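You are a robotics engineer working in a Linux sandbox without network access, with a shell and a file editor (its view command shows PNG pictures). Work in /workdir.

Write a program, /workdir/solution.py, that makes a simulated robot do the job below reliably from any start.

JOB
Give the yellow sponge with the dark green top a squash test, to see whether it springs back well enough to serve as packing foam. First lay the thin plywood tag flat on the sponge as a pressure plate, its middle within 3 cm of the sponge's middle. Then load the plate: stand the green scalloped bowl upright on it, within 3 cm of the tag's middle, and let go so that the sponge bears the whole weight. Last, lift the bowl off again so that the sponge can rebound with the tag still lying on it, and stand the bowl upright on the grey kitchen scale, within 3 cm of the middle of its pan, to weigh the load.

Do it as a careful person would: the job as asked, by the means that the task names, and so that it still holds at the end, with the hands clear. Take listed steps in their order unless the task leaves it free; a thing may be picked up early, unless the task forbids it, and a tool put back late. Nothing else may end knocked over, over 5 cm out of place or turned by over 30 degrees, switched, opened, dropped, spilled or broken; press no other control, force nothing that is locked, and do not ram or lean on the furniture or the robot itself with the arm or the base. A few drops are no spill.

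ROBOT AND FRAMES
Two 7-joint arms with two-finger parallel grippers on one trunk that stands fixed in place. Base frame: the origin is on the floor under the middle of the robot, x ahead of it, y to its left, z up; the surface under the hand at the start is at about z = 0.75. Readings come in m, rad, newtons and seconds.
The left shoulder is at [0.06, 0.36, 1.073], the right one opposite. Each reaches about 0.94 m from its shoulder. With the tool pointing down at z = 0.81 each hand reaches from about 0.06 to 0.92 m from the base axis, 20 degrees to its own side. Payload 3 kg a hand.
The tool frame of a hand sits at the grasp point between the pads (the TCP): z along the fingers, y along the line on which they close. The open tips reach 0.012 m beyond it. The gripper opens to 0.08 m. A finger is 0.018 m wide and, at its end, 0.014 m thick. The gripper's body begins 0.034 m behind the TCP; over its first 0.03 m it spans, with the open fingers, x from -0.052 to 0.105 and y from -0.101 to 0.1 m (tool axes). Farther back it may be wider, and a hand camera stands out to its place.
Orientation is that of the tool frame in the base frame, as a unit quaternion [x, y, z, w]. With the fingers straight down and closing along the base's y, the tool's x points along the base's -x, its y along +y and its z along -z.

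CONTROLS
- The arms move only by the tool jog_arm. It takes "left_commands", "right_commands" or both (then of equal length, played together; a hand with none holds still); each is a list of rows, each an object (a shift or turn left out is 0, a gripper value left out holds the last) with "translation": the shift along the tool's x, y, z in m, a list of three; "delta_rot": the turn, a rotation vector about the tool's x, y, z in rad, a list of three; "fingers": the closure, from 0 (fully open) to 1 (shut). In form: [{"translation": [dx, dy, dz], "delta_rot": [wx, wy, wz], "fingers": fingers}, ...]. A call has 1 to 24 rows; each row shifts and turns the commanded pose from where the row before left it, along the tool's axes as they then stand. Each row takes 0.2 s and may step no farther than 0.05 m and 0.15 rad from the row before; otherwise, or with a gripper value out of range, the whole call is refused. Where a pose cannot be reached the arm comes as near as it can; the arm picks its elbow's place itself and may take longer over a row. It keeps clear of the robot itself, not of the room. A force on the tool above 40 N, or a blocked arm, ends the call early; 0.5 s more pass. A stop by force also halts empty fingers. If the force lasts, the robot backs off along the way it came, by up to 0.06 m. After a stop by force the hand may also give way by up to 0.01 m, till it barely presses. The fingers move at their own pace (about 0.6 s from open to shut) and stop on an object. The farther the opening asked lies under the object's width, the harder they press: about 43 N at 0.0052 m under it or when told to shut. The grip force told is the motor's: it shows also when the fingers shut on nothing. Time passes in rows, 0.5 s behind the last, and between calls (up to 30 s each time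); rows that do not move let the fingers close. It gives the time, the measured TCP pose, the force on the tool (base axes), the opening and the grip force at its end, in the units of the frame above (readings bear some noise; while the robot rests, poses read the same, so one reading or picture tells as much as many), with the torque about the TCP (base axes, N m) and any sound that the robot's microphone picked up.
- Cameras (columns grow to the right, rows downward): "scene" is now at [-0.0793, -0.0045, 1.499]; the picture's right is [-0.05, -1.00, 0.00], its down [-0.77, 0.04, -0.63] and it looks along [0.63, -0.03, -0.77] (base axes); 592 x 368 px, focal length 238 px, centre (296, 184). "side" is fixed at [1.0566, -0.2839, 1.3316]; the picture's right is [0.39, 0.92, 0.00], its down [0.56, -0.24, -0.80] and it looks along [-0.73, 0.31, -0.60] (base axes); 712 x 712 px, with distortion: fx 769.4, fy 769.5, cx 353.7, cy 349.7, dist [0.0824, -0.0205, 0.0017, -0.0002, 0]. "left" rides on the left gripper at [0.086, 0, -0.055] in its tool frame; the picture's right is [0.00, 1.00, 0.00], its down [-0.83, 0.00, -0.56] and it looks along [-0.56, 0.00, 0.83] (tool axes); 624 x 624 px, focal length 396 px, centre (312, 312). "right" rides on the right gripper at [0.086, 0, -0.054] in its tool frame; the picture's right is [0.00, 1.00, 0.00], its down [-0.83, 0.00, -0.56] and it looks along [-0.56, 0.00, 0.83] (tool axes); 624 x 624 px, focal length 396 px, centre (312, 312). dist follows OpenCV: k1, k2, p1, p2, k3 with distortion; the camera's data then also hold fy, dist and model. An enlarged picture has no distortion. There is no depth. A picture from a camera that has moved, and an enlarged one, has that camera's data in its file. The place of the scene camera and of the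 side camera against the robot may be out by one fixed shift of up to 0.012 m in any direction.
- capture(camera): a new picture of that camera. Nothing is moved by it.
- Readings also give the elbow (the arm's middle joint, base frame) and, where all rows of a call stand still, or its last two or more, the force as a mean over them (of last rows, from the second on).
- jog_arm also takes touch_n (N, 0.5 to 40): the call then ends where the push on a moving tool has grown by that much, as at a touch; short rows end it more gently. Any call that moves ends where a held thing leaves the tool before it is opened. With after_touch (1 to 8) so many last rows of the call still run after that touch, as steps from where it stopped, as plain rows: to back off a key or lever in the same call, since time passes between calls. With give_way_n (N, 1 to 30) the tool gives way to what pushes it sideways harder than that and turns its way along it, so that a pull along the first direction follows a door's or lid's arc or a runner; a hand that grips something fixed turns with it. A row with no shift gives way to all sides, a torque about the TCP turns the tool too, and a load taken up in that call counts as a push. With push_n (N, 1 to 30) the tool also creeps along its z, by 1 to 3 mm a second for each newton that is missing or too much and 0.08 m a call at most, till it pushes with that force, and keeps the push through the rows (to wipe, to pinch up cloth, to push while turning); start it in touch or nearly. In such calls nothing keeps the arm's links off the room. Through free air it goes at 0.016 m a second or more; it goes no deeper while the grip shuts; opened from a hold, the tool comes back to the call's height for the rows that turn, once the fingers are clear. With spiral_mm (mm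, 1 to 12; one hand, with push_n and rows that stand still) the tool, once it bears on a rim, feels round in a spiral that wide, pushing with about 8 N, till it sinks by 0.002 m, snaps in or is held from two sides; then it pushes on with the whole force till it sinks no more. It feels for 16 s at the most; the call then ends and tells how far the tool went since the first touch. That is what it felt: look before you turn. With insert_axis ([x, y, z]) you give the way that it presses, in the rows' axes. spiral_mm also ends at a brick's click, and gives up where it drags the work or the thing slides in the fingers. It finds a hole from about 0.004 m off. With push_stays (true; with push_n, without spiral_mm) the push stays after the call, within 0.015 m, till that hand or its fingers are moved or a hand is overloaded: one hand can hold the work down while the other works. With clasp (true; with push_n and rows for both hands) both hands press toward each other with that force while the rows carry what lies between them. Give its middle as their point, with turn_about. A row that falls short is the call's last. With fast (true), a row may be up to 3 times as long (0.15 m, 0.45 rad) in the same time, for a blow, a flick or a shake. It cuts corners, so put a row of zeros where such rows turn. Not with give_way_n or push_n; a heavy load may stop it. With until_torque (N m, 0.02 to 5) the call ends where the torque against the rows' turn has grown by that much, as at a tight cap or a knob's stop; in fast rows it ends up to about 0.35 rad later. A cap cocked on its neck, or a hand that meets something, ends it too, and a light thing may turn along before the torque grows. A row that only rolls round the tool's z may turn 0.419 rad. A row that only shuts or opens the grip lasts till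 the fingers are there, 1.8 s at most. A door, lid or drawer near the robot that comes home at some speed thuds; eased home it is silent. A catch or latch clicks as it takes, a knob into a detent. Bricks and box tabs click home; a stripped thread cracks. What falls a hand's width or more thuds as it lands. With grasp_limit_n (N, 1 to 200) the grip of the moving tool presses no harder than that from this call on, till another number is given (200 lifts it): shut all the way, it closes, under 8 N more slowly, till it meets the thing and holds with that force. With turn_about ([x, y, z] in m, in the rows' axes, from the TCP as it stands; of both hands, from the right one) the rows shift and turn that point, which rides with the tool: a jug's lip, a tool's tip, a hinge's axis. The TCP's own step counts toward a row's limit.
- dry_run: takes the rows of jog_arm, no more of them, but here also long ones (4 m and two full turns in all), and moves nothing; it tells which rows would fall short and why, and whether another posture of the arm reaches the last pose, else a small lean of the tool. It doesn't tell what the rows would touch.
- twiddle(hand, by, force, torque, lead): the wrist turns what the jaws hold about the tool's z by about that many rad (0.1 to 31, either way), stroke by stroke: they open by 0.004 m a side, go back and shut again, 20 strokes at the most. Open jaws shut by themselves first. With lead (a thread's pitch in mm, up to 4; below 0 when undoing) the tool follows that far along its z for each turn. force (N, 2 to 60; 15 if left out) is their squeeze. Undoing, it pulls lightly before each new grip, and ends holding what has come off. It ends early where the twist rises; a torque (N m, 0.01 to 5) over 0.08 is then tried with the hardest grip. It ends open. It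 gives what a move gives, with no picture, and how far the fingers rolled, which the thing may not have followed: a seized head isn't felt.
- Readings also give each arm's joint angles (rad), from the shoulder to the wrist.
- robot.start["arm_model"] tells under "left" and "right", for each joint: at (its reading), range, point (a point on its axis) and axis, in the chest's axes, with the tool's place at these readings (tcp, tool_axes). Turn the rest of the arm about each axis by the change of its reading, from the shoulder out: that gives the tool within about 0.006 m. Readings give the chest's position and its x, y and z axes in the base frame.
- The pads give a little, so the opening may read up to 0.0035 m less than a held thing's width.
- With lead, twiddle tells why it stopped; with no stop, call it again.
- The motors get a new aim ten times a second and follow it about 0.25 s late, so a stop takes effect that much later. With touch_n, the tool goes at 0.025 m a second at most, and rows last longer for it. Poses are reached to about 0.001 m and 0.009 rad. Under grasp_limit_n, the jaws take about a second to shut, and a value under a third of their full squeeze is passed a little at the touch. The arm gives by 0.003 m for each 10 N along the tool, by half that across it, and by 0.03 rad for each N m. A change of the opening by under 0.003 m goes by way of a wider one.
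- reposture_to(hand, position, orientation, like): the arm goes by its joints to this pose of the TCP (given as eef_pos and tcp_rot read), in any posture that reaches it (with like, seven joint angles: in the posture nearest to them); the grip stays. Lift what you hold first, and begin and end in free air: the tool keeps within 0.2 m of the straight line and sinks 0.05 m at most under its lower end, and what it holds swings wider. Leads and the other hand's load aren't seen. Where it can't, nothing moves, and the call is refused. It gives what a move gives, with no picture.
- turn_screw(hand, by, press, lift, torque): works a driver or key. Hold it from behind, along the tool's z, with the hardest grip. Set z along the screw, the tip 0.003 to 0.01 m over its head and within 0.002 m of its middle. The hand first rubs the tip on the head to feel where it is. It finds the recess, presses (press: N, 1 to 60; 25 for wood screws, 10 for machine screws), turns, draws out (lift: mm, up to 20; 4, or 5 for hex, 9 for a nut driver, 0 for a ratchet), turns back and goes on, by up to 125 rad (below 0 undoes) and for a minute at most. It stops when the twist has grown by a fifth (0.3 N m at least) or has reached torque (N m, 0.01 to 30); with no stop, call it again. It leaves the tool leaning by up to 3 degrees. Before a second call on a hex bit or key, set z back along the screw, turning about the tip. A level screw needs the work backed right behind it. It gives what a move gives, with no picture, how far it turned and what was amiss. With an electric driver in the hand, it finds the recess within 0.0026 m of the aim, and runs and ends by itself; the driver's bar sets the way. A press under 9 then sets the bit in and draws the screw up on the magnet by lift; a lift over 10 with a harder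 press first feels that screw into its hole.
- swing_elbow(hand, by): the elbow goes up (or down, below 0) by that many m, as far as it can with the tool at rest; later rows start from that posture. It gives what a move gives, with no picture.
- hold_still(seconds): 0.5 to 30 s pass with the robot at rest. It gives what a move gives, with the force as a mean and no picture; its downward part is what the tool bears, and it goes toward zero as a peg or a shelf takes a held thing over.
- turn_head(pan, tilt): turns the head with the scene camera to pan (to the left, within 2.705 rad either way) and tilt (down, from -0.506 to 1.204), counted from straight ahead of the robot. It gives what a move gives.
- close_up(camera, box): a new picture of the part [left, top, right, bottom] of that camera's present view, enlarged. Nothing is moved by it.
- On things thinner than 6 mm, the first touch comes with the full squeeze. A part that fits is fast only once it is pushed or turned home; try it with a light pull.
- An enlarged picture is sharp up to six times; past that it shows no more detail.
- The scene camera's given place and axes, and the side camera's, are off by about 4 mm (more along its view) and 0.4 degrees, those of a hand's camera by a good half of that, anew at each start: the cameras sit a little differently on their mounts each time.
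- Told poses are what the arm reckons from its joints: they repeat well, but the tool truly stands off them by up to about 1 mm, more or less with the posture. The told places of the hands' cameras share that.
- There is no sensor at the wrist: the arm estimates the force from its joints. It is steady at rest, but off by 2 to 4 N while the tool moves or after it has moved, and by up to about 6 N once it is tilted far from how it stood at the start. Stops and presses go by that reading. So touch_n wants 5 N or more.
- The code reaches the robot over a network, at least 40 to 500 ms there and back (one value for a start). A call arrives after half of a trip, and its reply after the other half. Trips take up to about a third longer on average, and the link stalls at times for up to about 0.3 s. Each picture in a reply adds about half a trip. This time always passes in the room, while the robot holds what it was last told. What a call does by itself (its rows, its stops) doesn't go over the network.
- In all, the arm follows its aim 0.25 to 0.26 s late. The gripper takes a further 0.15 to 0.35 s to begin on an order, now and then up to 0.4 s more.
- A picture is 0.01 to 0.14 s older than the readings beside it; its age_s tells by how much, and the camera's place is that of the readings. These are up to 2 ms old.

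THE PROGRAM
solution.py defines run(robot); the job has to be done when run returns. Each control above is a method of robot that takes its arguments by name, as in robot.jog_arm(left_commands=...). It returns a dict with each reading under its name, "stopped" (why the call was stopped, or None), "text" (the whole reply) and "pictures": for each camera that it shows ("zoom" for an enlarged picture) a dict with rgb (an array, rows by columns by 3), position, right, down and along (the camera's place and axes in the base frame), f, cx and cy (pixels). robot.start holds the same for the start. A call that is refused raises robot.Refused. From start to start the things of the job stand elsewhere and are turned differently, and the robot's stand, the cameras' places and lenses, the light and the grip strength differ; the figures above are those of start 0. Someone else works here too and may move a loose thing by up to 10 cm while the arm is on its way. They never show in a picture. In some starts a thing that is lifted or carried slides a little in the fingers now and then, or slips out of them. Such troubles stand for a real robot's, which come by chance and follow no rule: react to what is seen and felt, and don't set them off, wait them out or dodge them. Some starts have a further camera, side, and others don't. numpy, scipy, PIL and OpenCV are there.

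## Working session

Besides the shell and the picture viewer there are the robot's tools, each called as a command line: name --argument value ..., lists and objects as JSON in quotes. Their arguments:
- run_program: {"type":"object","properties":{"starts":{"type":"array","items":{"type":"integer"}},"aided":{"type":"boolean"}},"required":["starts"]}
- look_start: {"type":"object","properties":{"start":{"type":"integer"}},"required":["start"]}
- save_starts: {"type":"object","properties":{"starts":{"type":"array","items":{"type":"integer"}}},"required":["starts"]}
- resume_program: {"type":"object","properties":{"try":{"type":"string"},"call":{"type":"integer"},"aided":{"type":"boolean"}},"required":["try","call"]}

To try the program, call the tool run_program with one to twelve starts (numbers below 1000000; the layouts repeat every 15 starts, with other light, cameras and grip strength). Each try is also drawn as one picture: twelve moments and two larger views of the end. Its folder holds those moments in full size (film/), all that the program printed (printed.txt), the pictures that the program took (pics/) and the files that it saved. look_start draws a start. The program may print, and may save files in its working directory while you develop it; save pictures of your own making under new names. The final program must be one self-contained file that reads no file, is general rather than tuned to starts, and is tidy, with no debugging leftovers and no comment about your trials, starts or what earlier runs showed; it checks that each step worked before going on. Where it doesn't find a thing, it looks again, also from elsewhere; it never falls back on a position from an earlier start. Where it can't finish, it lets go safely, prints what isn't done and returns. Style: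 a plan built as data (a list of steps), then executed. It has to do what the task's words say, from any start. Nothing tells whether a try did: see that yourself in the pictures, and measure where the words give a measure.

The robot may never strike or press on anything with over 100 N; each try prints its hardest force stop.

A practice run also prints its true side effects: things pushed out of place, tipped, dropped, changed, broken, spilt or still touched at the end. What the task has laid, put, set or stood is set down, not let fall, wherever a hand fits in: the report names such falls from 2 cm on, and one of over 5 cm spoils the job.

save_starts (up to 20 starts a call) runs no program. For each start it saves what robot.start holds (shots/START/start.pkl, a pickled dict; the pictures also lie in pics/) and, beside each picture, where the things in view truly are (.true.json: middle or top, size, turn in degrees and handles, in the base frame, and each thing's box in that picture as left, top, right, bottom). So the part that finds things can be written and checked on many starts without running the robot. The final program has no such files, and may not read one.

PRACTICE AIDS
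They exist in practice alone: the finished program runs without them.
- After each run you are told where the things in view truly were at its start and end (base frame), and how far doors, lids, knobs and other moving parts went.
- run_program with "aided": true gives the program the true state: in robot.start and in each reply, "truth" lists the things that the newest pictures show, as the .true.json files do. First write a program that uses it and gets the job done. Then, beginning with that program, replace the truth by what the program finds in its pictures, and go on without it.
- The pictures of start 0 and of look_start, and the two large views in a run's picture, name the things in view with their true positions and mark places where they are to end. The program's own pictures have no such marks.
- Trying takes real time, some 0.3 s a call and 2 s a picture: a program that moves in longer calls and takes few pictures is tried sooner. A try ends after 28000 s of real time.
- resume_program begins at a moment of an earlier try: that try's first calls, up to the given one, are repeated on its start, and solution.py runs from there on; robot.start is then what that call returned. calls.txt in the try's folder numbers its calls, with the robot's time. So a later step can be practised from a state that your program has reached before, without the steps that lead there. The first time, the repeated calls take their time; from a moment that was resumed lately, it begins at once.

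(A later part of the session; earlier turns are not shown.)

```bash
cd /workdir && cat src/a_head.py src/b_vision.py
```

```text
"""Squash test of a sponge: tag on the sponge, bowl on the tag, then bowl on the scale.

Things are found in pictures by colour and then fitted by their outlines. The head camera
gives the overview, the hand camera the exact places. The plan at the end of this file is
a list of steps, each with a check of its result.
"""
from collections import Counter
from dataclasses import dataclass, replace
from itertools import product
from typing import Callable

import cv2
import numpy as np
from scipy.spatial.transform import Rotation

TABLE = 0.75
WORK_AREA = ((0.16, 0.92), (-0.50, 0.56))
CELL = 0.004
UP = np.array([0.0, 0.0, 1.0])


# ---------------------------------------------------------------- shapes of the things

def slab(length, width, corner, bottom, top):
    """Edge points of a plate with rounded corners."""
    angles = np.radians([quarter * 90 + part for quarter in range(4) for part in (1, 30, 60, 89)])
    rays = np.stack([np.cos(angles), np.sin(angles)], 1)
    ring = np.sign(rays) * (np.array([length, width]) / 2 - corner) + corner * rays
    return np.vstack([np.c_[ring, np.full(len(ring), z)] for z in (bottom, top)])


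def turned(profile):
    """Surface points of a round body, given as pairs of radius and height."""
    angles = np.linspace(0, 2 * np.pi, 36, endpoint=False)
    return np.array([[r * np.cos(a), r * np.sin(a), z] for r, z in profile for a in angles])


@dataclass(frozen=True, eq=False)
class Model:
    """A thing's shape. Its origin is the middle of its underside, and x runs along its length.

    `face` is the part that is looked for in the picture layer `layer`, or by its edges alone.
    `tilts` are turns about its x and y to try where no level pose fits.
    """
    name: str
    body: np.ndarray
    face: np.ndarray
    layer: str | None
    hidden_by: tuple = ()
    slack: float = 0.002
    round: bool = False
    tilts: tuple = ()

    @property
    def height(self):
        return self.face[:, 2].max()


TAG = Model("tag", slab(0.085, 0.048, 0, 0, 0.003), slab(0.085, 0.048, 0, 0.0005, 0.003),
            "wood", hidden_by=("glaze",), tilts=((0.8, 0), (-0.8, 0), (0, 0.55), (0, -0.55)))
SPONGE = Model("sponge", slab(0.093, 0.064, 0.007, 0, 0.032), slab(0.093, 0.064, 0.007, 0.025, 0.032),
               "scourer", hidden_by=("wood", "glaze"))
BOWL = Model("bowl", turned([(0.015, 0), (0.036, 0.014), (0.045, 0.03), (0.049, 0.05)]),
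             turned([(0.0447, 0.0495)]), "hollow", slack=0.004, round=True,
             tilts=((0.5, 0), (-0.5, 0), (0, 0.5), (0, -0.5)))
SCALE = Model("scale", slab(0.22, 0.17, 0.018, 0, 0.018), slab(0.218, 0.168, 0.018, 0.016, 0.018),
              None, hidden_by=("glaze", "scourer"), slack=0.004)
DISPLAY = Model("display", *[slab(0.024, 0.060, 0, 0.0179, 0.018)] * 2, "display")
DISPLAY_TO_MIDDLE = 0.086
MIDDLE_TO_PAN = 0.018


@dataclass(frozen=True, eq=False)
class Pose:
    """A frame in the base frame."""
    at: np.ndarray
    axes: np.ndarray

    @staticmethod
    def level(x, y, z, yaw=0.0):
        return Pose(np.array([x, y, z], float), Rotation.from_euler("z", yaw).as_matrix())

    @property
    def yaw(self):
        return np.arctan2(self.axes[1, 0], self.axes[0, 0])

    @property
    def tilt(self):
        return np.arccos(np.clip(self.axes[2, 2], -1, 1))

    @property
    def leans(self):
        return self.tilt > 0.17

    def levelled(self):
        return Pose.level(*self.at, self.yaw)

    def place(self, points):
        return self.at + np.asarray(points) @ self.axes.T

    def nudged(self, change):
        return Pose(self.at + change[:3], Rotation.from_rotvec(change[3:]).as_matrix() @ self.axes)


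def apart(a, b):
    """Level distance between two points."""
    return float(np.hypot(a[0] - b[0], a[1] - b[1]))


def ramp(value, low, high):
    return np.clip((value - low) / (high - low), 0, 1)


def without_specks(layer):
    filled = cv2.morphologyEx(layer, cv2.MORPH_CLOSE, np.ones((3, 3), np.uint8))
    return cv2.morphologyEx(filled, cv2.MORPH_OPEN, np.ones((5, 5), np.uint8))


GRID = np.stack(np.meshgrid(*(np.arange(*span, CELL) for span in WORK_AREA), indexing="ij"), -1)


def grid_at(height):
    return np.dstack([GRID, np.full(GRID.shape[:2], height)])


def cells_of(points):
    cells = np.round((points[..., :2] - GRID[0, 0]) / CELL).astype(np.int32)
    return np.clip(cells, 0, np.array(GRID.shape[:2], np.int32) - 1)


# ---------------------------------------------------------------- pictures

@dataclass
class Match:
    """A fitted pose, the share of its outline in view, and the share of that on an edge.

    `hold` is small where the edges found all run one way and so leave the pose open.
    """
    pose: Pose
    in_view: float = 0.0
    support: float = 0.0
    hold: float = 0.0

    @property
    def good(self):
        return (self.in_view >= 0.22 and self.hold >= 0.05
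                and self.support >= (0.7 if self.pose.tilt < 0.3 else 0.85))

    @property
    def clear(self):
        return self.support > 0.85 and self.in_view > 0.55

    @property
    def merit(self):
        return self.support + 0.4 * self.in_view - 0.2 * self.pose.tilt


class View:
    """A picture, split into layers that tell how much each pixel looks like each material."""

    def __init__(self, picture):
        self.eye = np.array(picture["position"])
        self.axes = np.array([picture[key] for key in ("right", "down", "along")])
        self.focal = picture["f"]
        self.centre = np.array([picture["cx"], picture["cy"]])
        self.boxes = {}
        colour = cv2.GaussianBlur(picture["rgb"].astype(np.float32), (0, 0), 0.9)
        red, green, blue = cv2.split(self.against_table(colour))
        greenness, yellowness, light = green - red, green - blue, (red + green + blue) / 3
        glare = ramp(np.minimum(colour[..., 0], colour[..., 1]), 240, 248)
        warmth = (yellowness - greenness) * (1 + ramp(light, 0.05, 0.3))
        wood = (ramp(warmth, 0.04, 0.13) * ramp(yellowness, 0.62, 0.5)
                * np.maximum(ramp(greenness, 0.03, -0.01), glare) * ramp(light, -0.75, -0.5))
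        glaze = np.maximum(ramp(greenness, 0.04, 0.10) * ramp(light, -0.05, -0.25), ramp(light, -1.3, -1.7))
        scourer = ramp(greenness, 0.2, 0.35) * ramp(yellowness, 0.23, 0.32)
        self.layers = {
            "wood": without_specks(wood),
            "scourer": scourer,
            "glaze": without_specks(glaze * ramp(yellowness, 0.35, 0.27)),
            "hollow": without_specks(np.maximum(ramp(greenness, 0.16, 0.3), ramp(light, -1.1, -1.5))
                                     * ramp(yellowness - 0.5 * greenness, 0.11, 0.06)),
            "display": (ramp(greenness + yellowness, 0.05, 0.12) * ramp(greenness, 0.0, 0.04)
                        * ramp(light, -1.1, -0.7)),
            "colour": colour,
            "light": light,
            "tint": np.hypot(greenness, yellowness) * (1 - glare),
            "seen": np.ones_like(light),
        }

    @staticmethod
    def against_table(colour):
        """Logarithms of the colours, with the highlights spread out and the pale table as zero."""
        value = np.minimum(colour, 252.5) / 255
        value = np.minimum(value, 0.8) + 0.2 * np.arctanh(ramp(value, 0.8, 1.0))
        logs = np.log(value + 0.015)
        some = logs[::6, ::6].reshape(-1, 3)
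        some = some[some.mean(1) >= np.percentile(some.mean(1), 35)]
        plain = (np.ptp(some, axis=1) < 0.3) & (some.max(1) < 0.05)
        pale = some[plain] if plain.sum() > 50 else some
        white = np.median(pale - pale.mean(1, keepdims=True), 0) + np.percentile(pale.mean(1), 70)
        return (logs - white).astype(np.float32)

    def pixels(self, points):
        local = (points - self.eye) @ self.axes.T
        return self.centre + self.focal * local[..., :2] / np.maximum(local[..., 2:], 1e-3)

    def read(self, layer, pixels):
        layer = self.layers[layer] if isinstance(layer, str) else layer
        return cv2.remap(layer, pixels.astype(np.float32), None, cv2.INTER_LINEAR)

    def shows(self, point):
        return self.read("seen", self.pixels(point)[None, None])[0, 0] > 0.5

    def hide(self, points, margin):
        """Marks what lies behind the body with these corner points as not seen."""
        hull = cv2.convexHull(np.clip(self.pixels(points), -5000, 5000).astype(np.int32))
        cv2.fillConvexPoly(self.layers["seen"], hull, 0)
        cv2.polylines(self.layers["seen"], [hull], True, 0, 2 * margin)

    def hide_fingers(self, tool, gap):
        for side in (-1, 1):
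            corners = [(x, side * (gap / 2 + y), z) for x in (-0.012, 0.010)
                       for y, z in ((-0.001, 0.012), (0.016, 0.012), (-0.001, -0.02),
                                    (0.003, -0.04), (0.05, -0.035))]
            self.hide(tool.place(corners), 5)

    def covered(self, model, pixels):
        """How far something else keeps these pixels from showing the thing."""
        return np.max([1 - self.read("seen", pixels)]
                      + [self.read(layer, pixels) for layer in model.hidden_by], 0)

    def behind_boxes(self, model, points):
        """Which of the thing's points lie well behind the other box-shaped things."""
        behind = np.zeros(len(points), bool)
        for other, pose in self.boxes.items():
            rays, eye = (points - self.eye) @ pose.axes + 1e-9, (self.eye - pose.at) @ pose.axes
            faces = np.stack([(corner - eye) / rays for corner in (other.body.min(0), other.body.max(0))])
            enters, leaves = faces.min(0).max(1), faces.max(0).min(1)
            depth = (1 - enters) * np.linalg.norm(rays, axis=1)
            behind |= (other is not model) & (enters < leaves) & (depth > 0.012)
        return behind

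    def scan(self, model, base, region, count=3):
        """The likeliest level poses at this height: its colour inside the outline, none around."""
        pixels = self.pixels(grid_at(base + model.height))
        own = self.read(model.layer, pixels) * self.read("seen", pixels)
        other = np.clip(1 - own - self.covered(model, pixels), 0, 1)
        half = int(np.abs(model.face).max() * 1.3 / CELL) + 5
        turns = [0.0] if model.round else np.radians(np.arange(0, 180, 15))
        scores = []
        for yaw in turns:
            corners = Pose.level(0, 0, 0, yaw).place(model.face)[:, 1::-1] / CELL + half
            inside = np.zeros((2 * half + 1,) * 2, np.float32)
            cv2.fillConvexPoly(inside, cv2.convexHull((corners * 16).astype(np.int32)), 1, shift=4)
            ring = cv2.dilate(inside, np.ones((7, 7), np.uint8)) - inside
            scores.append(cv2.filter2D(own, -1, inside / inside.sum() - ring / ring.sum())
                          - cv2.filter2D(other, -1, 0.5 * inside / inside.sum()))
        best, turn = np.where(region, np.max(scores, 0), -1), np.argmax(scores, 0)
        poses = []
        for _ in range(count):
            cell = np.unravel_index(best.argmax(), best.shape)
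            if best[cell] < -0.2:
                break
            poses.append(Pose.level(*GRID[cell], base, turns[turn[cell]]))
            best[np.linalg.norm(GRID - GRID[cell], axis=2) < 0.04] = -1
        return poses

    def outline(self, model, pose, count=80):
        """Evenly spread points of the model's outline, and their outward normals in the picture."""
        order = cv2.convexHull(self.pixels(pose.place(model.face)).astype(np.float32),
                               returnPoints=False)[:, 0]
        loop = model.face[np.r_[order, order[0]]]
        way = np.r_[0, np.cumsum(np.linalg.norm(np.diff(loop, axis=0), axis=1))]
        stops = (np.arange(count) + 0.5) / count * way[-1]
        side = np.searchsorted(way, stops) - 1
        along = np.diff(self.pixels(pose.place(loop)), axis=0)[side]
        normals = along[:, ::-1] * [1, -1] / (np.linalg.norm(along, axis=1, keepdims=True) + 1e-9)
        return np.stack([np.interp(stops, way, part) for part in loop.T], 1), normals

    def edges(self, model, pixels, normals, reach, step):
        """For each outline point: the offset of its edge, whether it has one, whether it shows."""
        half = round(reach / step)
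        offsets = np.arange(-half - 5, half + 6) * step
        lines = pixels[:, None] + normals[:, None] * offsets[:, None]
        colours, seen = self.read("colour", lines), self.read("seen", lines) > 0.99
        covered = self.covered(model, lines) > 0.5
        contrast = np.linalg.norm(colours[:, 6:-4] - colours[:, 4:-6], axis=2)
        if model.layer:
            own = self.read(model.layer, lines)
            border = np.maximum(own[:, :-10], own[:, 2:-8]) - np.minimum(own[:, 8:-2], own[:, 10:])
            strength = ramp(border, 0.1, 0.6) * contrast / (contrast + 8)
        else:
            gradual = np.linalg.norm(colours[:, 10:] - colours[:, :-10], axis=2) / 5
            strength = ramp(contrast - gradual, 2, 14) * np.linspace(1, 0.45, contrast.shape[1])
        strength *= seen[:, :-10] & seen[:, 10:] & ~covered[:, 9:-1]
        offsets = offsets[5:-5]
        peak = np.argmax(strength * (1 - 0.3 * np.abs(offsets) / reach), 1)
        near = (contrast ** 2 + 1e-3) * (np.abs(offsets - offsets[peak, None]) < 2.5 * step)
        found = strength[np.arange(len(peak)), peak] > 0.25
        return near @ offsets / near.sum(1), found, seen[:, half] & ~covered[:, half + 9]

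    def fit(self, model, pose, reach=0.014):
        """Draws the model's outline onto the edges in the picture, from a pose within reach."""
        if (pose.at - self.eye) @ self.axes[2] < 0.05:
            return Match(pose)
        scale = self.focal / np.linalg.norm(pose.at - self.eye)
        step, slack = max(0.8, 0.0004 * scale), max(1.5, model.slack * scale)
        free = [0, 1, 2, 3, 4, 5] if model.tilts else [0, 1, 2, 5]
        moves = np.diag([1, 1, 1, 25, 25, 25])[free] * 1e-3
        for span in np.geomspace(reach * scale, 2 * slack, 5).tolist() + [2 * slack]:
            points, normals = self.outline(model, pose)
            pixels = self.pixels(pose.place(points))
            offsets, found, shows = self.edges(model, pixels, normals, span, step)
            found, shows = (found, shows) & ~self.behind_boxes(model, pose.place(points))
            slopes = np.stack([((self.pixels(pose.nudged(move).place(points)) - pixels) * normals).sum(1)
                               for move in moves], 1)
            change = np.zeros(len(moves))
            for width in (span, span / 2, span / 4, span / 4):
                weighted = slopes.T * found / (1 + ((offsets - slopes @ change) / width) ** 2) ** 2
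                change = np.linalg.solve(weighted @ slopes + 0.2 * (scale / 1000) ** 2 * np.eye(len(moves)),
                                         weighted @ offsets)
            pose = pose.nudged(change @ moves)
        on_edge = found & (np.abs(offsets - slopes @ change) < slack)
        shows |= on_edge
        hold = np.linalg.eigvalsh(normals[on_edge].T @ normals[on_edge] / len(normals))[0]
        return Match(pose, shows.mean(), on_edge.sum() / max(shows.sum(), 1), hold)

    def settle(self, model, pose, base):
        """The level pose at this height that looks the same as the fitted one, but for its size."""
        ray = pose.place([0, 0, model.height]) - self.eye
        x, y, _ = self.eye + ray * (base + model.height - self.eye[2]) / ray[2]
        return Pose.level(x, y, base, pose.yaw)

    def prop(self, model, pose, base):
        """The leaning pose, moved along the line of sight till its lowest point is at this height."""
        ray = pose.at - self.eye
        return replace(pose, at=pose.at + ray * (base - pose.place(model.body)[:, 2].min()) / ray[2])

    def starts(self, model, base, region):
        if model is not SCALE:
            return self.scan(model, base, region)
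        poses = []
        for display in self.scan(DISPLAY, base, True, 4):
            display = self.settle(DISPLAY, self.fit(DISPLAY, display, reach=0.006).pose, base)
            for yaw in display.yaw + np.radians([-5, 0, 5, 175, 180, 185]):
                facing = Pose.level(*display.at, yaw)
                poses.append(replace(facing, at=facing.place([DISPLAY_TO_MIDDLE, 0, 0])))
        return poses

    def find(self, model, bases, region, guess=None, scan=True):
        """Good fits at about these heights and in the region, a mask of the table's cells; the best first.

        Fitting begins at the guess, and goes on to level and then leaning poses till one is clear.
        """
        def fits(starts):
            play = 0.08 * (self.eye[2] - TABLE)
            return [match for match in (self.fit(model, start) for start in starts)
                    if match.good and min(bases) - play < match.pose.at[2] < max(bases) + play
                    and region[tuple(cells_of(match.pose.at))]]

        def settled():
            return not scan or any(match.clear for match in matches)

        guesses = [guess] if guess else []
        matches = fits(guesses)
        if not settled():
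            starts = [start for base in bases for start in self.starts(model, base, region)]
            matches += fits(starts)
            if not settled():
                matches += fits(start.nudged(np.r_[0, 0, 0, start.axes[:, :2] @ tilt])
                                for start in guesses + starts for tilt in model.tilts)
        return sorted(matches, key=lambda match: -match.merit)
```

```bash
cd /workdir && cat src/c_room.py src/d_arm.py
```

```text
# ---------------------------------------------------------------- room for the hand

TALL = 0.26
LEVELS = np.arange(0, 0.11, 0.004)


def disc(size):
    return cv2.getStructuringElement(cv2.MORPH_ELLIPSE, (size, size))


def clutter_heights(view, places):
    """For each cell of the table, how high something other than the job's things may stand there.

    One picture tells no heights, so all that is bulky counts as tall, and all that is thin as flat.
    Cells in front of the table's edge get a negative height.
    """
    light, tint = view.layers["light"], view.layers["tint"]
    sharp = np.abs(light - cv2.GaussianBlur(light, (0, 0), 1.5)) > 0.035
    beside_edge = cv2.dilate(sharp.astype(np.uint8), disc(15)) > 0
    busy = (sharp | (tint > 0.2) | (beside_edge & (light < -0.42))).astype(np.uint8)
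    busy = cv2.morphologyEx(busy, cv2.MORPH_CLOSE, disc(5))
    bare = cv2.morphologyEx(1 - busy, cv2.MORPH_OPEN, disc(11)).astype(np.float32)
    for model, pose in places.items():
        hull = cv2.convexHull(view.pixels(pose.place(model.body)).astype(np.int32))
        cv2.fillConvexPoly(bare, hull, 1)
        cv2.polylines(bare, [hull], True, 1, 15)
    taken = (view.read(bare, view.pixels(grid_at(TABLE))) < 0.5).astype(np.uint8)
    pale = view.read("light", view.pixels(grid_at(TABLE))) > -0.3
    front_edge = np.argmax((pale & (taken == 0)).mean(1) > 0.3)
    taken[:front_edge + 3] = 0
    bulky = cv2.dilate(cv2.morphologyEx(taken, cv2.MORPH_OPEN, disc(9)), disc(3))
    heights = np.maximum(bulky * TALL, cv2.morphologyEx(taken, cv2.MORPH_OPEN, disc(3)) * 0.01)
    heights[:front_edge + 3] = -TABLE
    return heights


class Room:
    """The free space over the table, between the clutter and the given things."""

    def __init__(self, clutter, places):
        self.table = clutter >= 0
        heights = np.maximum(clutter, 0).astype(np.float32)
        for model, pose in places.items():
            body = pose.place(model.body)
            patch = np.zeros_like(heights)
            cv2.fillConvexPoly(patch, cv2.convexHull(cells_of(body)[:, ::-1].copy()),
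                               body[:, 2].max() - TABLE)
            heights = np.maximum(heights, patch)
        self.low_things = cv2.dilate(heights * (heights < TALL / 2), disc(7))
        self.distances = np.ones((len(LEVELS), *heights.shape), np.float32)
        for index, level in enumerate(LEVELS):
            taken = (heights > max(level - 0.002, 0.005)).astype(np.uint8)
            outside, inside = (cv2.distanceTransform(part, cv2.DIST_L2, 3) for part in (1 - taken, taken))
            self.distances[index] = np.minimum((outside - inside - 0.5) * CELL, 1.0)

    def around(self, points):
        """How far the points are, sideways, from anything that reaches up to their height."""
        if points[:, 2].min() < TABLE - 0.001:
            return points[:, 2].min() - TABLE
        level = np.clip((points[:, 2] - TABLE) // LEVELS[1], 0, len(LEVELS) - 1).astype(int)
        return float(self.distances[(level, *cells_of(points).T)].min())

    def from_tall(self, points):
        return float(self.distances[(-1, *cells_of(points).T)].min())

    def squeeze(self, start, goal):
        """How much nearer than is wanted the hand comes to something tall between two aims."""
        hand = hand_points(OPEN)
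        rooms = [self.from_tall(aim.pose.place(hand)) for aim in [start] + start.way_to(goal, 0.04, 0.3)]
        return max(0.0, min(0.015, rooms[0], rooms[-1]) - min(rooms))

    def over_table(self, points):
        return bool(self.table[tuple(cells_of(points).T)].all())

    def top_under(self, points):
        return TABLE + float(self.low_things[tuple(cells_of(points).T)].max())


def hand_points(gap):
    """Points on the outside of the hand, in its tool frame."""
    def sheet(xs, ys, z):
        return [(x, y, z) for x in np.linspace(*xs) for y in np.linspace(*ys)]

    points = (sheet((-0.03, 0.03, 4), (-0.101, 0.101, 13), -0.036)
              + sheet((-0.052, 0.105, 10), (-0.026, 0.026, 4), -0.034)
              + sheet((-0.055, 0.055, 5), (-0.055, 0.055, 5), -0.10))
    for side in (-1, 1):
        for z, thickness in ((0.012, 0.014), (-0.005, 0.018), (-0.02, 0.026)):
            points += sheet((-0.009, 0.009, 2), (side * gap / 2, side * (gap / 2 + thickness), 2), z)
    return np.array(points)


# ---------------------------------------------------------------- the arms

class Setback(Exception):
    """Something didn't go as meant; the step can be tried again."""


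POINTING_DOWN = np.diag([-1.0, 1.0, -1.0])
TIP = 0.012
OPEN = 0.08


@dataclass(frozen=True, eq=False)
class Aim:
    """A pose of the tool: its heading, and its roll and pitch away from pointing straight down."""
    at: np.ndarray
    yaw: float
    roll: float = 0.0
    pitch: float = 0.0

    @staticmethod
    def of(pose, near):
        """The aim for this pose of the tool, with its heading within half a turn of `near`."""
        yaw, roll, pitch = Rotation.from_matrix(pose.axes @ POINTING_DOWN).as_euler("ZXY")
        return Aim(pose.at, near + (yaw - near + np.pi) % (2 * np.pi) - np.pi, -roll, pitch)

    @property
    def angles(self):
        return np.array([self.yaw, self.roll, self.pitch])

    @property
    def pose(self):
        return Pose(self.at, Rotation.from_euler("ZXY", self.angles * [1, -1, 1]).as_matrix() @ POINTING_DOWN)

    def shifted(self, by):
        return replace(self, at=self.at + by)

    def raised(self, by):
        return self.shifted(by * UP)

    def at_height(self, z):
        return self.raised(z - self.at[2])

    def backed(self, by):
        return self.shifted(-by * self.pose.axes[:, 2])

    def is_near(self, other):
        return apart(self.at, other.at) < 0.035 and np.abs(self.angles - other.angles).max() < 0.3

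    def way_to(self, goal, step, turn):
        """Evenly spaced aims up to the goal."""
        shift, swing = goal.at - self.at, goal.angles - self.angles
        count = max(1, int(np.ceil(max(np.linalg.norm(shift) / step, np.linalg.norm(swing) / turn))))
        return [Aim(self.at + shift * share, *(self.angles + swing * share))
                for share in np.arange(1, count + 1) / count]


class Arm:
    """One arm. `readings` is shared by both arms and always holds the newest ones."""
    YAW_RANGE = 2.5

    def __init__(self, robot, readings, side):
        self.robot, self.readings, self.side = robot, readings, side
        self.sign = 1 if side == "left" else -1
        self.shoulder = np.array([0.06, 0.36 * self.sign])
        self.rest = Aim(np.array([0.46, 0.44 * self.sign, TABLE + 0.38]), 0.0)
        self.unreached = []

    @property
    def gap(self):
        return self.readings[self.side + "_finger_gap"]

    @property
    def aim(self):
        at = np.array(self.readings[self.side + "_eef_pos"])
        axes = Rotation.from_quat(self.readings[self.side + "_tcp_rot"]).as_matrix()
        return Aim.of(Pose(at, axes), self.easy_yaw(at))

    def easy_yaw(self, at):
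        """The heading at which the wrist is in the middle of its range."""
        x, y = at[:2] - self.shoulder
        return np.arctan2(y, x) - self.sign * np.pi / 4

    def yaws(self, at, start, step):
        """The headings start + n * step that the wrist allows at this place."""
        easy = self.easy_yaw(at)
        first, last = ((easy + way * self.YAW_RANGE - start) / step for way in (-1, 1))
        return start + step * np.arange(np.ceil(first), np.floor(last) + 1)

    def strain(self, aim):
        """Grows as the wrist twists, leans or nears the other arm, and where the arm fell short before."""
        stretch = apart(aim.backed(0.21).at, self.shoulder)
        to_other = apart(aim.backed(0.3).at, self.shoulder * [1, -1])
        return ((aim.yaw - self.easy_yaw(aim.at)) ** 2 / 8 + 10 * (aim.roll ** 2 + aim.pitch ** 2)
                + 20 * max(0.0, stretch - 0.72) + 40 * max(0.0, 0.3 - to_other)
                + 5 * sum(aim.is_near(other) for other in self.unreached))

    def rows(self, aims, step, turn):
        way = [self.aim]
        for aim in aims:
            way += way[-1].way_to(aim, step, turn)
        poses = [aim.pose for aim in way]
        return [{"translation": ((after.at - before.at) @ before.axes).tolist(),
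                 "delta_rot": Rotation.from_matrix(before.axes.T @ after.axes).as_rotvec().tolist()}
                for before, after in zip(poses, poses[1:])]

    def jog(self, rows, **options):
        """Plays the rows; returns why they were stopped, or None."""
        for first in range(0, len(rows), 24):
            self.readings.update(self.robot.jog_arm(**{self.side + "_commands": rows[first:first + 24]},
                                                    **options))
            if self.readings["stopped"]:
                return self.readings["stopped"]
        return None

    def move(self, *aims, step=0.04, gap=None):
        """Goes through the aims in free air and makes sure of arriving."""
        rows = self.rows(aims, step, 0.14)
        if gap is not None:
            rows[0]["fingers"] = 1 - gap / OPEN
        stopped = self.jog(rows)
        if not stopped and np.linalg.norm(self.aim.at - aims[-1].at) > 0.004:
            stopped = self.jog(self.rows(aims[-1:], step, 0.14))
        if stopped:
            raise Setback(stopped)
        if np.linalg.norm(self.aim.at - aims[-1].at) > 0.008 or not self.aim.is_near(aims[-1]):
            self.unreached.append(aims[-1])
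            raise Setback("the hand fell short of its aim")

    def feel(self, aim, step):
        """Goes slowly toward the aim; returns whether something was touched on the way."""
        return bool(self.jog(self.rows([aim], step, 0.05), touch_n=5))

    def land(self, aim):
        """Like `feel`, onto a hard surface at about the aim's height."""
        return self.feel(aim.raised(0.003), 0.003) or self.feel(aim.raised(-0.005), 0.0005)

    def set_gap(self, gap, **options):
        self.jog([{"fingers": 1 - gap / OPEN}], **options)

    def reaches(self, *aims):
        reply = self.robot.dry_run(**{self.side + "_commands": self.rows(aims, 0.5, 1.5)})
        return "every row is in reach" in reply["text"]

    def park(self):
        here = self.aim
        if np.linalg.norm(here.at - self.rest.at) > 0.01:
            self.move(here.at_height(max(here.at[2], TRANSIT + 0.03)), self.rest)
```

```bash
cd /workdir && cat src/e_job.py
```

```text
# ---------------------------------------------------------------- the job

TRANSIT = TABLE + TALL + 0.03
HOVER = 0.13
NEAR = 0.05
TOLERANCE = 0.018
STRAY = 0.135
RESTS_ON = {SCALE: (), SPONGE: (), TAG: (SPONGE, SCALE), BOWL: (TAG, SPONGE, SCALE)}
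BASES = {SCALE: (TABLE,), SPONGE: (TABLE,),
         TAG: (TABLE, TABLE + SCALE.height, TABLE + SPONGE.height),
         BOWL: (TABLE, TABLE + SCALE.height, TABLE + SPONGE.height + TAG.height)}


@dataclass(frozen=True)
class Hold:
    """A way to hold a thing: the TCP's offset from it along the hand's heading, and the grip.

    The fingers go deeper by `sink` where the thing leans and so leaves room under it.
    """
    offset: tuple
    roll: float
    opening: float
    force: float
    gaps: tuple
    sink: float = 0.0
    drawback: float = 0.0

    def aim(self, pose, yaw):
        """Where the tool has to be for the thing at this pose, which may lean."""
        lean = Rotation.from_rotvec(np.cross(UP, pose.axes[:, 2]) / np.sinc(pose.tilt / np.pi)).as_matrix()
        tool = Aim(Pose.level(0, 0, 0, yaw).place(self.offset), yaw, self.roll).pose
        return Aim.of(Pose(pose.at + lean @ tool.at, lean @ tool.axes), yaw).backed(-self.sink * pose.leans)

    def origin(self, aim):
        """Where the held thing is when the tool is at this aim."""
        return Pose.level(*Pose.level(*aim.at, aim.yaw).place(-np.array(self.offset)), aim.yaw)

    def grips(self, gap):
        return self.gaps[0] < gap < self.gaps[1]


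HOLDS = {
    TAG: [Hold((shift, 0, TIP + 0.0006), 0.0, opening, 25, (0.042, 0.051),
               sink=0.003, drawback=40 * abs(shift) + (opening < 0.07))
          for opening in (0.072, 0.06) for shift in (0, -0.012, 0.012, -0.024, 0.024)],
    BOWL: [Hold((0, side * 0.043, 0.043), side * 0.21, 0.036, 200, (0.0012, 0.012)) for side in (1, -1)],
}


@dataclass(frozen=True)
class Stance:
    """The hand at a thing's place: its aim, the room around it, and how awkward that is."""
    aim: Aim
    yaw: float
    room: float
    cost: float


@dataclass(frozen=True)
class Move:
    """How a thing is taken and put down."""
    model: Model
    hold: Hold
    take: Stance
    put: Stance


@dataclass(frozen=True)
class Stroke:
    """A level way of the fingertips, the shift that it gives the tag, and the headings for the hand."""
    start: np.ndarray
    way: np.ndarray
    shift: np.ndarray
    yaws: np.ndarray


class Job:
    """The robot, what it knows of the things, and what it can do with them."""

    def __init__(self, robot):
        self.robot = robot
        self.readings = dict(robot.start)
        self.arms = [Arm(robot, self.readings, side) for side in ("left", "right")]
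        self.places, self.sure_places = {}, {}
        self.clutter = np.zeros(GRID.shape[:2], np.float32)
        self.load = None
        self.touch_offset = 0.0
        self.failed_grips = 0

    # ------------------------------------------------------------ looking

    def beneath(self, model, at):
        """The things that this one would rest on at this place."""
        return [base for base, pose in self.places.items() if base in RESTS_ON[model]
                and (np.abs((at - pose.at) @ pose.axes)[:2] < base.body.max(0)[:2]).all()]

    def ground(self, model, at):
        return max([TABLE] + [self.places[base].at[2] + base.height for base in self.beneath(model, at)])

    def region(self, model):
        """Where the thing can be: near its last sure place, or else anywhere between the clutter."""
        if model in self.sure_places:
            return (np.linalg.norm(GRID - self.sure_places[model].at[:2], axis=2) < STRAY) & (self.clutter >= 0)
        return np.abs(self.clutter) < TALL / 2

    def note(self, model, pose, sure=True):
        self.places[model] = pose
        if sure:
            self.sure_places[model] = pose

    def locate(self, view, model, wanted=True):
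        """Looks for the thing in the view and notes its place; returns whether it was seen.

        A thing that isn't wanted is searched for only if its last place is in view.
        Far from that place, only a clear fit counts.
        """
        last, leeway = self.places.get(model), STRAY if wanted else 0.02
        view.boxes = {box: self.places[box] for box in (SPONGE, SCALE) if box in self.places}
        matches = view.find(model, BASES[model], self.region(model), last, wanted or view.shows(last.at))
        match = next((match for match in matches
                      if match.clear or last is None or apart(match.pose.at, last.at) < leeway), None)
        if match is None:
            return False
        fitted = match.pose
        distance = np.linalg.norm(fitted.at - view.eye)

        def misfit(pose):
            lowest = pose.place(model.body)[:, 2].min()
            unsupported = not leans and abs(self.ground(model, pose.at) - lowest) > 0.005
            return abs(pose.at[2] - fitted.at[2]) + 0.08 * distance * unsupported

        leans = distance < 0.3 and match.in_view > 0.6 and fitted.leans
        rest = view.prop if leans else view.settle
        self.note(model, min((rest(model, fitted, base) for base in BASES[model]), key=misfit), match.clear)
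        return True

    def allow_for_slide(self, view):
        """Corrects the hold where the bowl has slid down in the fingers and so shows more of its rim.

        The slide is rated a little low, so that the bowl meets its base before it is let go.
        """
        hold = self.load.hold
        meant = hold.origin(self.arm.aim)
        match = view.fit(BOWL, replace(meant, at=meant.at - 0.006 * UP), reach=0.008)
        slide = meant.at[2] - match.pose.at[2] - 0.003
        if match.good and match.in_view > 0.45 and slide > 0.002:
            self.load = replace(self.load, hold=replace(hold, offset=tuple(hold.offset + min(slide, 0.01) * UP)))

    def look(self, *wanted):
        """Looks with the hand camera; returns whether all the wanted things were seen."""
        view = View(self.robot.capture(camera=self.arm.side)["pictures"][self.arm.side])
        view.hide_fingers(self.arm.aim.pose, self.arm.gap)
        hidden = []
        if self.load:
            held = self.load.model
            if held is BOWL:
                self.allow_for_slide(view)
            view.hide(self.load.hold.origin(self.arm.aim).place(held.body * [1.1, 1.05, 1] - 0.002 * UP), 4)
            hidden.append(held)
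        if BOWL in self.places and BOWL not in hidden:
            hidden += self.beneath(BOWL, self.places[BOWL].at)
        seen = {model for model in RESTS_ON
                if (model in wanted or model in self.places and model not in hidden)
                and self.locate(view, model, model in wanted)}
        return seen.issuperset(wanted)

    def overview(self):
        """The table as the head sees it, with the arms out of the way."""
        self.clear_hands()
        self.readings.update(self.robot.turn_head(pan=0.0, tilt=0.9))
        picture = self.robot.capture(camera="scene")["pictures"]["scene"]
        corners = View(picture).pixels(np.array([[x, y, TABLE] for x in (0.22, 0.85) for y in (-0.45, 0.45)]))
        box = np.clip([corners.min(0), corners.max(0)], 0, picture["rgb"].shape[1::-1])
        zoom = self.robot.close_up(camera="scene", box=box.astype(int).ravel().tolist())
        return View(zoom["pictures"]["zoom"])

    def search(self, *wanted):
        """Looks for the things with the head, and then with the hand from several places."""
        view = self.overview()
        missing = [model for model in wanted if not self.locate(view, model)]
        for x, y, yaw in ((0.50, 0.15, 0.0), (0.50, -0.12, -0.6), (0.38, 0.0, -1.6), (0.62, 0.05, -1.6)):
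            if missing:
                self.travel(Aim(np.array([x, self.arm.sign * y, TRANSIT]), self.arm.sign * yaw, pitch=0.3), OPEN)
                missing = [model for model in missing if not self.look(model)]
        for model in missing:
            self.sure_places.pop(model, None)
        if missing:
            raise Setback("can't see the " + ", the ".join(model.name for model in missing))
        return view

    def survey(self, *things):
        self.clutter = clutter_heights(self.search(*things), self.places)

    def knows(self, *things):
        return all(model in self.places for model in things)

    def spot_on(self, base):
        """Where a thing's underside belongs on this base."""
        pose = self.places[base]
        return Pose.level(*pose.place([MIDDLE_TO_PAN if base is SCALE else 0, 0, base.height]), pose.yaw)

    def rests_on(self, model, base):
        pose, spot = self.places[model], self.spot_on(base).at
        return not pose.leans and apart(pose.at, spot) < TOLERANCE and abs(pose.at[2] - spot[2]) < 0.008

    # ------------------------------------------------------------ choosing grips and ways

    def room_without(self, *models):
        return Room(self.clutter, {model: pose for model, pose in self.places.items() if model not in models})

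    def room_for(self, model, pose):
        """The room around the thing at this pose; what lies wholly under it is not in the hand's way."""
        under = [other for other, place in self.places.items()
                 if max((place.place(other.body) - pose.at) @ pose.axes[:, 2]) < 0.006]
        return self.room_without(model, *under, *self.beneath(model, pose.at))

    def moves(self, arm, model, pose, spot):
        """The ways for this arm to take the thing at the pose and put it at the spot, the best first."""
        now = arm.aim
        room, room_at_spot = self.room_for(model, pose), self.room_for(model, spot)
        take_step, put_step = (np.pi / 12, np.pi / 12) if model.round else (np.pi, np.pi / 4)

        def stances(hold, space, place, step):
            hand = hand_points(hold.opening)
            for yaw in arm.yaws(place.at, 0 if model.round else place.yaw, step):
                aim = hold.aim(place, yaw)
                free = min(space.around(aim.pose.place(hand)),
                           space.from_tall(aim.backed(HOVER).pose.place(hand)) + 0.01)
                cramped = 150 * max(0.0, 0.03 - free) + 20 * (free < 0.004)
                askew = 0 if model.round else abs(np.sin(yaw - place.yaw))
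                yield Stance(aim, yaw, free, cramped + 1.5 * askew + arm.strain(aim))

        def cost(move):
            take, put = move.take, move.put
            effort = 0.5 * abs(put.yaw - take.yaw) + 0.3 * abs(take.yaw - now.yaw) + abs(take.aim.roll - now.roll)
            return take.cost + put.cost + move.hold.drawback + effort

        moves = [Move(model, hold, take, put) for hold in HOLDS[model] for take, put in
                 product(stances(hold, room, pose, take_step), stances(hold, room_at_spot, spot, put_step))]
        return sorted(sorted(moves, key=cost)[:20],
                      key=lambda move: cost(move) + 300 * room.squeeze(move.take.aim, move.put.aim))

    def choose(self, model, pose, spot):
        """The best way within reach; changes to the other arm where the present one has none."""
        for arm in sorted(self.arms, key=lambda arm: arm is not self.arm):
            for move in self.moves(arm, model, pose, spot)[:8]:
                take, put = move.take.aim, move.put.aim
                if arm.reaches(take.backed(HOVER), take, put, put.backed(HOVER)):
                    if arm is not self.arm:
                        self.arm.park()
                        self.arm = arm
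                    return move
        self.failed_grips += 1
        self.search(model)
        raise Setback(f"no arm reaches both the {model.name} and its place")

    def travel(self, goal, gap):
        """Takes the empty hand to a raised aim, over the top of the clutter where that is in the way."""
        here = self.arm.aim
        if here.is_near(goal):
            self.arm.move(goal, gap=gap)
        elif here.at[2] < TRANSIT - 0.01 and self.room_without().squeeze(here, goal) < 0.004:
            self.arm.move(here.at_height(max(here.at[2], goal.at[2])), goal, gap=gap)
        else:
            self.arm.move(here.at_height(max(here.at[2], TRANSIT)), goal.at_height(TRANSIT), goal, gap=gap)

    # ------------------------------------------------------------ getting the tag into the open

    def tag_is_caught(self, spot):
        """Whether the tag lies on the table, or leans, with too little room for the hand."""
        pose = self.places[TAG]
        return ((pose.leans or pose.at[2] < TABLE + 0.005)
                and self.moves(self.arm, TAG, pose, spot)[0].take.room < 0.004 + 0.008 * self.failed_grips)

    def slides(self, pose):
        """Strokes that drag the flat tag under the fingertips."""
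        at = np.r_[pose.at[:2], TABLE + TAG.height + TIP]
        for length, heading in product((0.025, 0.04, 0.06, 0.08), np.radians(np.arange(0, 360, 30))):
            shift = Pose.level(0, 0, 0, heading).place([length, 0, 0])
            yield Stroke(at, shift, shift, self.arm.yaws(at, pose.yaw, np.pi / 6))

    def pushes(self, pose):
        """Strokes that push the leaning tag along what it leans on, so that it comes off the end."""
        heading = np.arctan2(pose.axes[1, 2], pose.axes[0, 2])
        downhill, across, _ = Pose.level(0, 0, 0, heading).axes.T
        corners = pose.place(TAG.body)
        height = max(TABLE + 0.004, corners[:, 2].max() - 0.04) + TIP
        for length, way in product((0.05, 0.075, 0.1), (across, -across)):
            at = np.r_[(pose.at + 0.009 * downhill + (min((corners - pose.at) @ way) - 0.028) * way)[:2], height]
            yield Stroke(at, (length + 0.014) * way, length * way, self.arm.yaws(at, heading, np.pi / 2))

    def best_stroke(self, strokes):
        """The stroke that takes the tag to the freest place, and the hand's aim at its start."""
        pose, room = self.places[TAG], self.room_without(TAG)
        hold, shut = HOLDS[TAG][0], hand_points(0.0)
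        opened, options = hand_points(hold.opening), []
        for stroke in strokes:
            way = [Pose.level(*(pose.at + share * stroke.shift)[:2], TABLE, pose.yaw) for share in (0.5, 1)]
            if not room.over_table(way[-1].place(TAG.body)):
                continue
            for_tag = np.mean([min(0.012, room.around(step.place(TAG.body))) for step in way])
            for_grip = max(room.around(hold.aim(way[-1], yaw).pose.place(opened))
                           for yaw in self.arm.yaws(way[-1].at, pose.yaw, np.pi))
            for start in (Aim(stroke.start, yaw) for yaw in stroke.yaws):
                for_hand = min(room.around(start.shifted(share * stroke.way).pose.place(shut))
                               for share in (0, 0.5, 1))
                if pose.leans and for_hand < -0.001:
                    continue
                merit = 3 * for_tag + min(for_grip, 0.025) + 2 * min(for_hand, 0.02)
                effort = (0.1 * np.linalg.norm(stroke.shift) + 0.008 * self.arm.strain(start)
                          + 0.001 * abs(start.yaw - self.arm.aim.yaw))
                options.append((merit - effort, stroke, start))
        if not options:
            self.failed_grips = 0
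            raise Setback("there is no room to move the tag")
        return max(options, key=lambda option: option[0])[1:]

    def free_tag(self):
        """Moves the tag into the open with the shut fingertips."""
        before = self.places[TAG]
        stroke, start = self.best_stroke(self.pushes(before) if before.leans else self.slides(before))
        self.travel(start.raised(HOVER), 0.0)
        self.arm.move(start.raised(0.055))
        if before.leans:
            if not self.arm.feel(start, 0.004):
                self.arm.feel(start.shifted(stroke.way), 0.004)
        elif not self.look(TAG) or apart(self.places[TAG].at, before.at) > 0.012:
            raise Setback("the tag has moved")
        else:
            self.arm.move(start.raised(0.02))
            if not self.arm.land(start):
                raise Setback("the fingertips didn't meet the tag")
            self.arm.jog(self.arm.rows([self.arm.aim.shifted(stroke.way)], 0.004, 0.1), push_n=7)
        self.note(TAG, Pose.level(*(before.at + stroke.shift)[:2], TABLE, before.yaw))
        self.failed_grips = 0
        self.draw_back()

    # ------------------------------------------------------------ taking and putting

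    def sight(self, move):
        """Looks for the thing from over its place, then from lower down, and then all over the table."""
        self.travel(move.take.aim.backed(HOVER), move.hold.opening)
        if self.look(move.model):
            return
        self.arm.move(move.take.aim.backed(NEAR + 0.02))
        if not self.look(move.model):
            self.search(move.model)
            raise Setback(f"the {move.model.name} wasn't where it had been")

    def approach(self, model, spot):
        """Brings the open hand over the thing and chooses the grip from what is seen there."""
        move = self.choose(model, self.places[model].levelled(), spot)
        for _ in range(5):
            self.sight(move)
            caught = model is TAG and self.tag_is_caught(spot)
            if caught:
                self.free_tag()
            move = self.choose(model, self.places[model], spot)
            if not caught and self.arm.aim.is_near(move.take.aim.backed(HOVER)):
                return move
        raise Setback(f"the {model.name} offers no grip")

    def take(self, move):
        """Closes the fingers on the thing, once a look from close by agrees on its place."""
        model, hold, before = move.model, move.hold, self.places[move.model]
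        self.arm.move(move.take.aim.backed(HOVER - 0.02), move.take.aim.backed(NEAR), gap=hold.opening)
        if not self.look(model) or np.linalg.norm(self.places[model].at - before.at) > 0.009:
            raise Setback(f"the {model.name} has moved")
        pose = self.places[model]
        reach = self.reach_down if model is TAG and not pose.leans else self.reach_astride
        if reach(hold.aim(pose, move.take.yaw)):
            self.arm.set_gap(0.0, grasp_limit_n=hold.force)
        if not hold.grips(self.arm.gap):
            self.failed_grips += 1
            self.arm.set_gap(min(OPEN, max(hold.opening, self.arm.gap + 0.012)))
            raise Setback(f"the fingers didn't get hold of the {model.name}")
        self.load, self.failed_grips = move, 0

    def reach_down(self, grip):
        """Brings the fingertips just clear of what the tag lies on; returns whether they got there."""
        self.arm.move(grip.raised(0.018), step=0.02)
        on_table = self.places[TAG].at[2] < TABLE + 0.005
        if self.arm.land(grip) if on_table else self.arm.feel(grip.raised(0.004), 0.004):
            height = self.arm.aim.at[2] - grip.at[2]
            if height > 0.004:
                return False
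            self.touch_offset = height
        spare = 0.0003 if on_table else max(0.0, 0.0012 - 0.0006 * self.failed_grips)
        self.arm.move(grip.raised(self.touch_offset + spare), step=0.002)
        return True

    def reach_astride(self, grip):
        """Brings the fingers astride a rim or a leaning plate; returns whether they got there."""
        self.arm.move(grip.backed(0.028), step=0.02)
        return not self.arm.feel(grip, 0.004) or np.linalg.norm(self.arm.aim.at - grip.at) < 0.004

    def check_load(self):
        """Raises a setback, and notes where to look for the thing, if it has left the fingers."""
        model, hold = self.load.model, self.load.hold
        if not hold.grips(self.arm.gap) or "left the tool" in (self.readings["stopped"] or ""):
            below = hold.origin(self.arm.aim)
            self.note(model, Pose.level(*below.at[:2], self.ground(model, below.at), below.yaw))
            self.load = None
            raise Setback(f"the {model.name} slipped out of the fingers")

    def carry(self, aim):
        try:
            self.arm.move(aim, step=0.025)
        finally:
            self.check_load()

    def carry_to(self, goal):
        """Carries the load to a raised aim, a little above whatever lies on the way."""
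        model, hold, here = self.load.model, self.load.hold, self.arm.aim
        shadow = np.vstack([hold.origin(aim).place(model.body) for aim in [here] + here.way_to(goal, 0.02, 0.3)])
        height = max(here.at[2], self.room_without(model).top_under(shadow) + 0.022 + hold.offset[2])
        if height > here.at[2] + 0.002:
            self.carry(here.at_height(height))
        self.carry(goal.at_height(max(height, goal.at[2])))
        if height > goal.at[2] + 0.005:
            self.carry(goal)

    def bring_over(self, base):
        """Carries the load over the base, till a look from there agrees on the base's place."""
        for height in (0.055 if self.load.model is TAG else 0.04, 0.10, 0.10):
            spot = self.spot_on(base)
            self.carry_to(self.load.hold.aim(spot, self.load.put.yaw).raised(height))
            if self.look(base) and apart(spot.at, self.spot_on(base).at) < 0.025:
                return
        self.set_aside()
        self.search(base)
        raise Setback(f"the {base.name} wasn't where it had been")

    def put(self, aim):
        """Lowers the load onto its base and lets go."""
        if self.load.model is TAG:
            self.carry(aim.raised(0.012))
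            touched = self.arm.feel(aim.raised(self.touch_offset + 0.0015), 0.002)
            self.check_load()
            if touched:
                self.carry(self.arm.aim.raised(0.002))
        else:
            self.carry(aim.raised(0.025))
            self.lower_bowl(aim)
        self.let_go(aim)

    def lower_bowl(self, aim):
        """Lowers the bowl till it stands. A soft base may give way without being felt."""
        last = np.inf
        for _ in range(4):
            far = self.arm.aim.at[2] > aim.at[2] + 0.009
            touched = far and self.arm.feel(aim.raised(0.007), 0.003) or self.arm.feel(aim.raised(-0.004), 0.0015)
            self.check_load()
            height = self.arm.aim.at[2] - aim.at[2]
            if not touched or height < 0.002 or last - height < 0.002:
                return
            last = height

    def let_go(self, aim):
        model, hold = self.load.model, self.load.hold
        self.arm.set_gap(0.06 if model is TAG else 0.032)
        self.note(model, hold.origin(aim))
        self.load = None
        self.draw_back()

    def draw_back(self):
        here = self.arm.aim
        distance = TABLE + HOVER + (0.07 if abs(here.roll) > 0.1 else 0.035) - here.at[2]
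        if distance > 0.02:
            self.arm.move(here.backed(0.01), here.backed(0.03), here.backed(max(distance, 0.04)), step=0.025)

    def set_aside(self):
        """Puts the load down on a free part of the table, near where it was taken."""
        model, hold, taken = self.load.model, self.load.hold, self.load.take
        room, hand = self.room_without(model), hand_points(hold.opening)

        def merit(spot):
            aim = hold.aim(spot, taken.yaw)
            free = min(room.around(spot.place(model.body * [1, 1, 0])), room.around(aim.pose.place(hand)) + 0.03)
            return min(free, 0.06) - 0.1 * apart(aim.at, taken.aim.at) - 0.01 * self.arm.strain(aim)

        spots = [Pose.level(*at, TABLE, taken.yaw) for at in GRID[::6, ::6].reshape(-1, 2)
                 if apart(at, taken.aim.at) < 0.25]
        spot = max(spots, key=lambda spot: (room.over_table(spot.place(1.5 * model.body)), merit(spot)))
        self.carry_to(hold.aim(spot, taken.yaw).raised(0.03))
        self.put(hold.aim(spot, taken.yaw))

    def set_down(self):
        """Lowers the load onto whatever is under it and lets go."""
        self.arm.feel(self.arm.aim.at_height(TABLE + self.load.hold.offset[2] - 0.003), 0.003)
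        self.let_go(self.arm.aim)

    # ------------------------------------------------------------ the actions of the plan

    def transfer(self, model, base):
        """Takes the thing, puts it on the middle of the base and looks at the outcome."""
        move = self.approach(model, self.spot_on(base))
        self.take(move)
        self.bring_over(base)
        if base is TAG and not self.rests_on(TAG, SPONGE):
            raise Setback("the tag has left the middle of the sponge")
        self.put(self.load.hold.aim(self.spot_on(base), move.put.yaw))
        if not self.look(model):
            self.search(model)

    def leave_loaded(self, model, base):
        """Keeps the hand off while the base bears the thing, then sees that it still stands."""
        self.readings.update(self.robot.hold_still(seconds=3))
        if not self.look(model):
            self.search(model)

    def inspect(self, model, base):
        """Looks at the thing and its base from above."""
        spot = self.spot_on(base)
        self.travel(self.moves(self.arm, model, spot, spot)[0].put.aim.backed(HOVER), OPEN)
        if not self.look(base, model):
            self.search(base, model)

    def clear_hands(self):
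        for arm in self.arms:
            arm.park()

    def hands_clear(self):
        return self.load is None and all(arm.aim.at[2] > TRANSIT for arm in self.arms)


# ---------------------------------------------------------------- the plan

@dataclass(frozen=True)
class Step:
    """An action and the check of its result, both on `things`. It builds on the steps in `needs`."""
    title: str
    action: Callable
    check: Callable
    things: tuple = ()
    needs: tuple = ()
    tries: int = 4


FIND = Step("find the four things", Job.survey, Job.knows, (SCALE, SPONGE, TAG, BOWL))
LAY = Step("lay the tag on the sponge", Job.transfer, Job.rests_on, (TAG, SPONGE), tries=20)
LOAD = Step("stand the bowl on the tag", Job.transfer, Job.rests_on, (BOWL, TAG), (LAY,), tries=14)
BEAR = Step("let the sponge bear the bowl", Job.leave_loaded, Job.rests_on, (BOWL, TAG), (LAY, LOAD))
WEIGH = Step("stand the bowl on the scale", Job.transfer, Job.rests_on, (BOWL, SCALE), tries=14)
INSPECT = Step("see that the tag still lies on the sponge", Job.inspect, Job.rests_on, (TAG, SPONGE), (LAY,))
CLEAR = Step("take the hands clear", Job.clear_hands, Job.hands_clear)
PLAN = [FIND, LAY, LOAD, BEAR, WEIGH, INSPECT, CLEAR]


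def attempt(job, action, *things):
    """Runs an action; returns whether it came to its end."""
    try:
        action(job, *things)
        return True
    except (Setback, job.robot.Refused) as reason:
        print("setback:", reason)
        return False


def recover(job):
    """Puts down what the hand still holds and draws the hand back."""
    for way in (Job.set_aside, Job.set_down):
        if job.load:
            attempt(job, way)
    attempt(job, Job.draw_back)


def run(robot):
    job, tries, index = Job(robot), Counter(), 0
    while index < len(PLAN) and tries[index] < PLAN[index].tries:
        step = PLAN[index]
        tries[index] += 1
        if attempt(job, step.action, *step.things) and step.check(job, *step.things):
            print("done:", step.title)
            index += 1
        else:
            recover(job)
            undone = [earlier for earlier in step.needs if not earlier.check(job, *earlier.things)]
            index = PLAN.index(undone[0]) if undone else index
    if index < len(PLAN):
        attempt(job, Job.clear_hands)
        print("not done:", "; ".join(step.title for step in PLAN[index:]
                                     if step is not CLEAR or not job.hands_clear()))
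```

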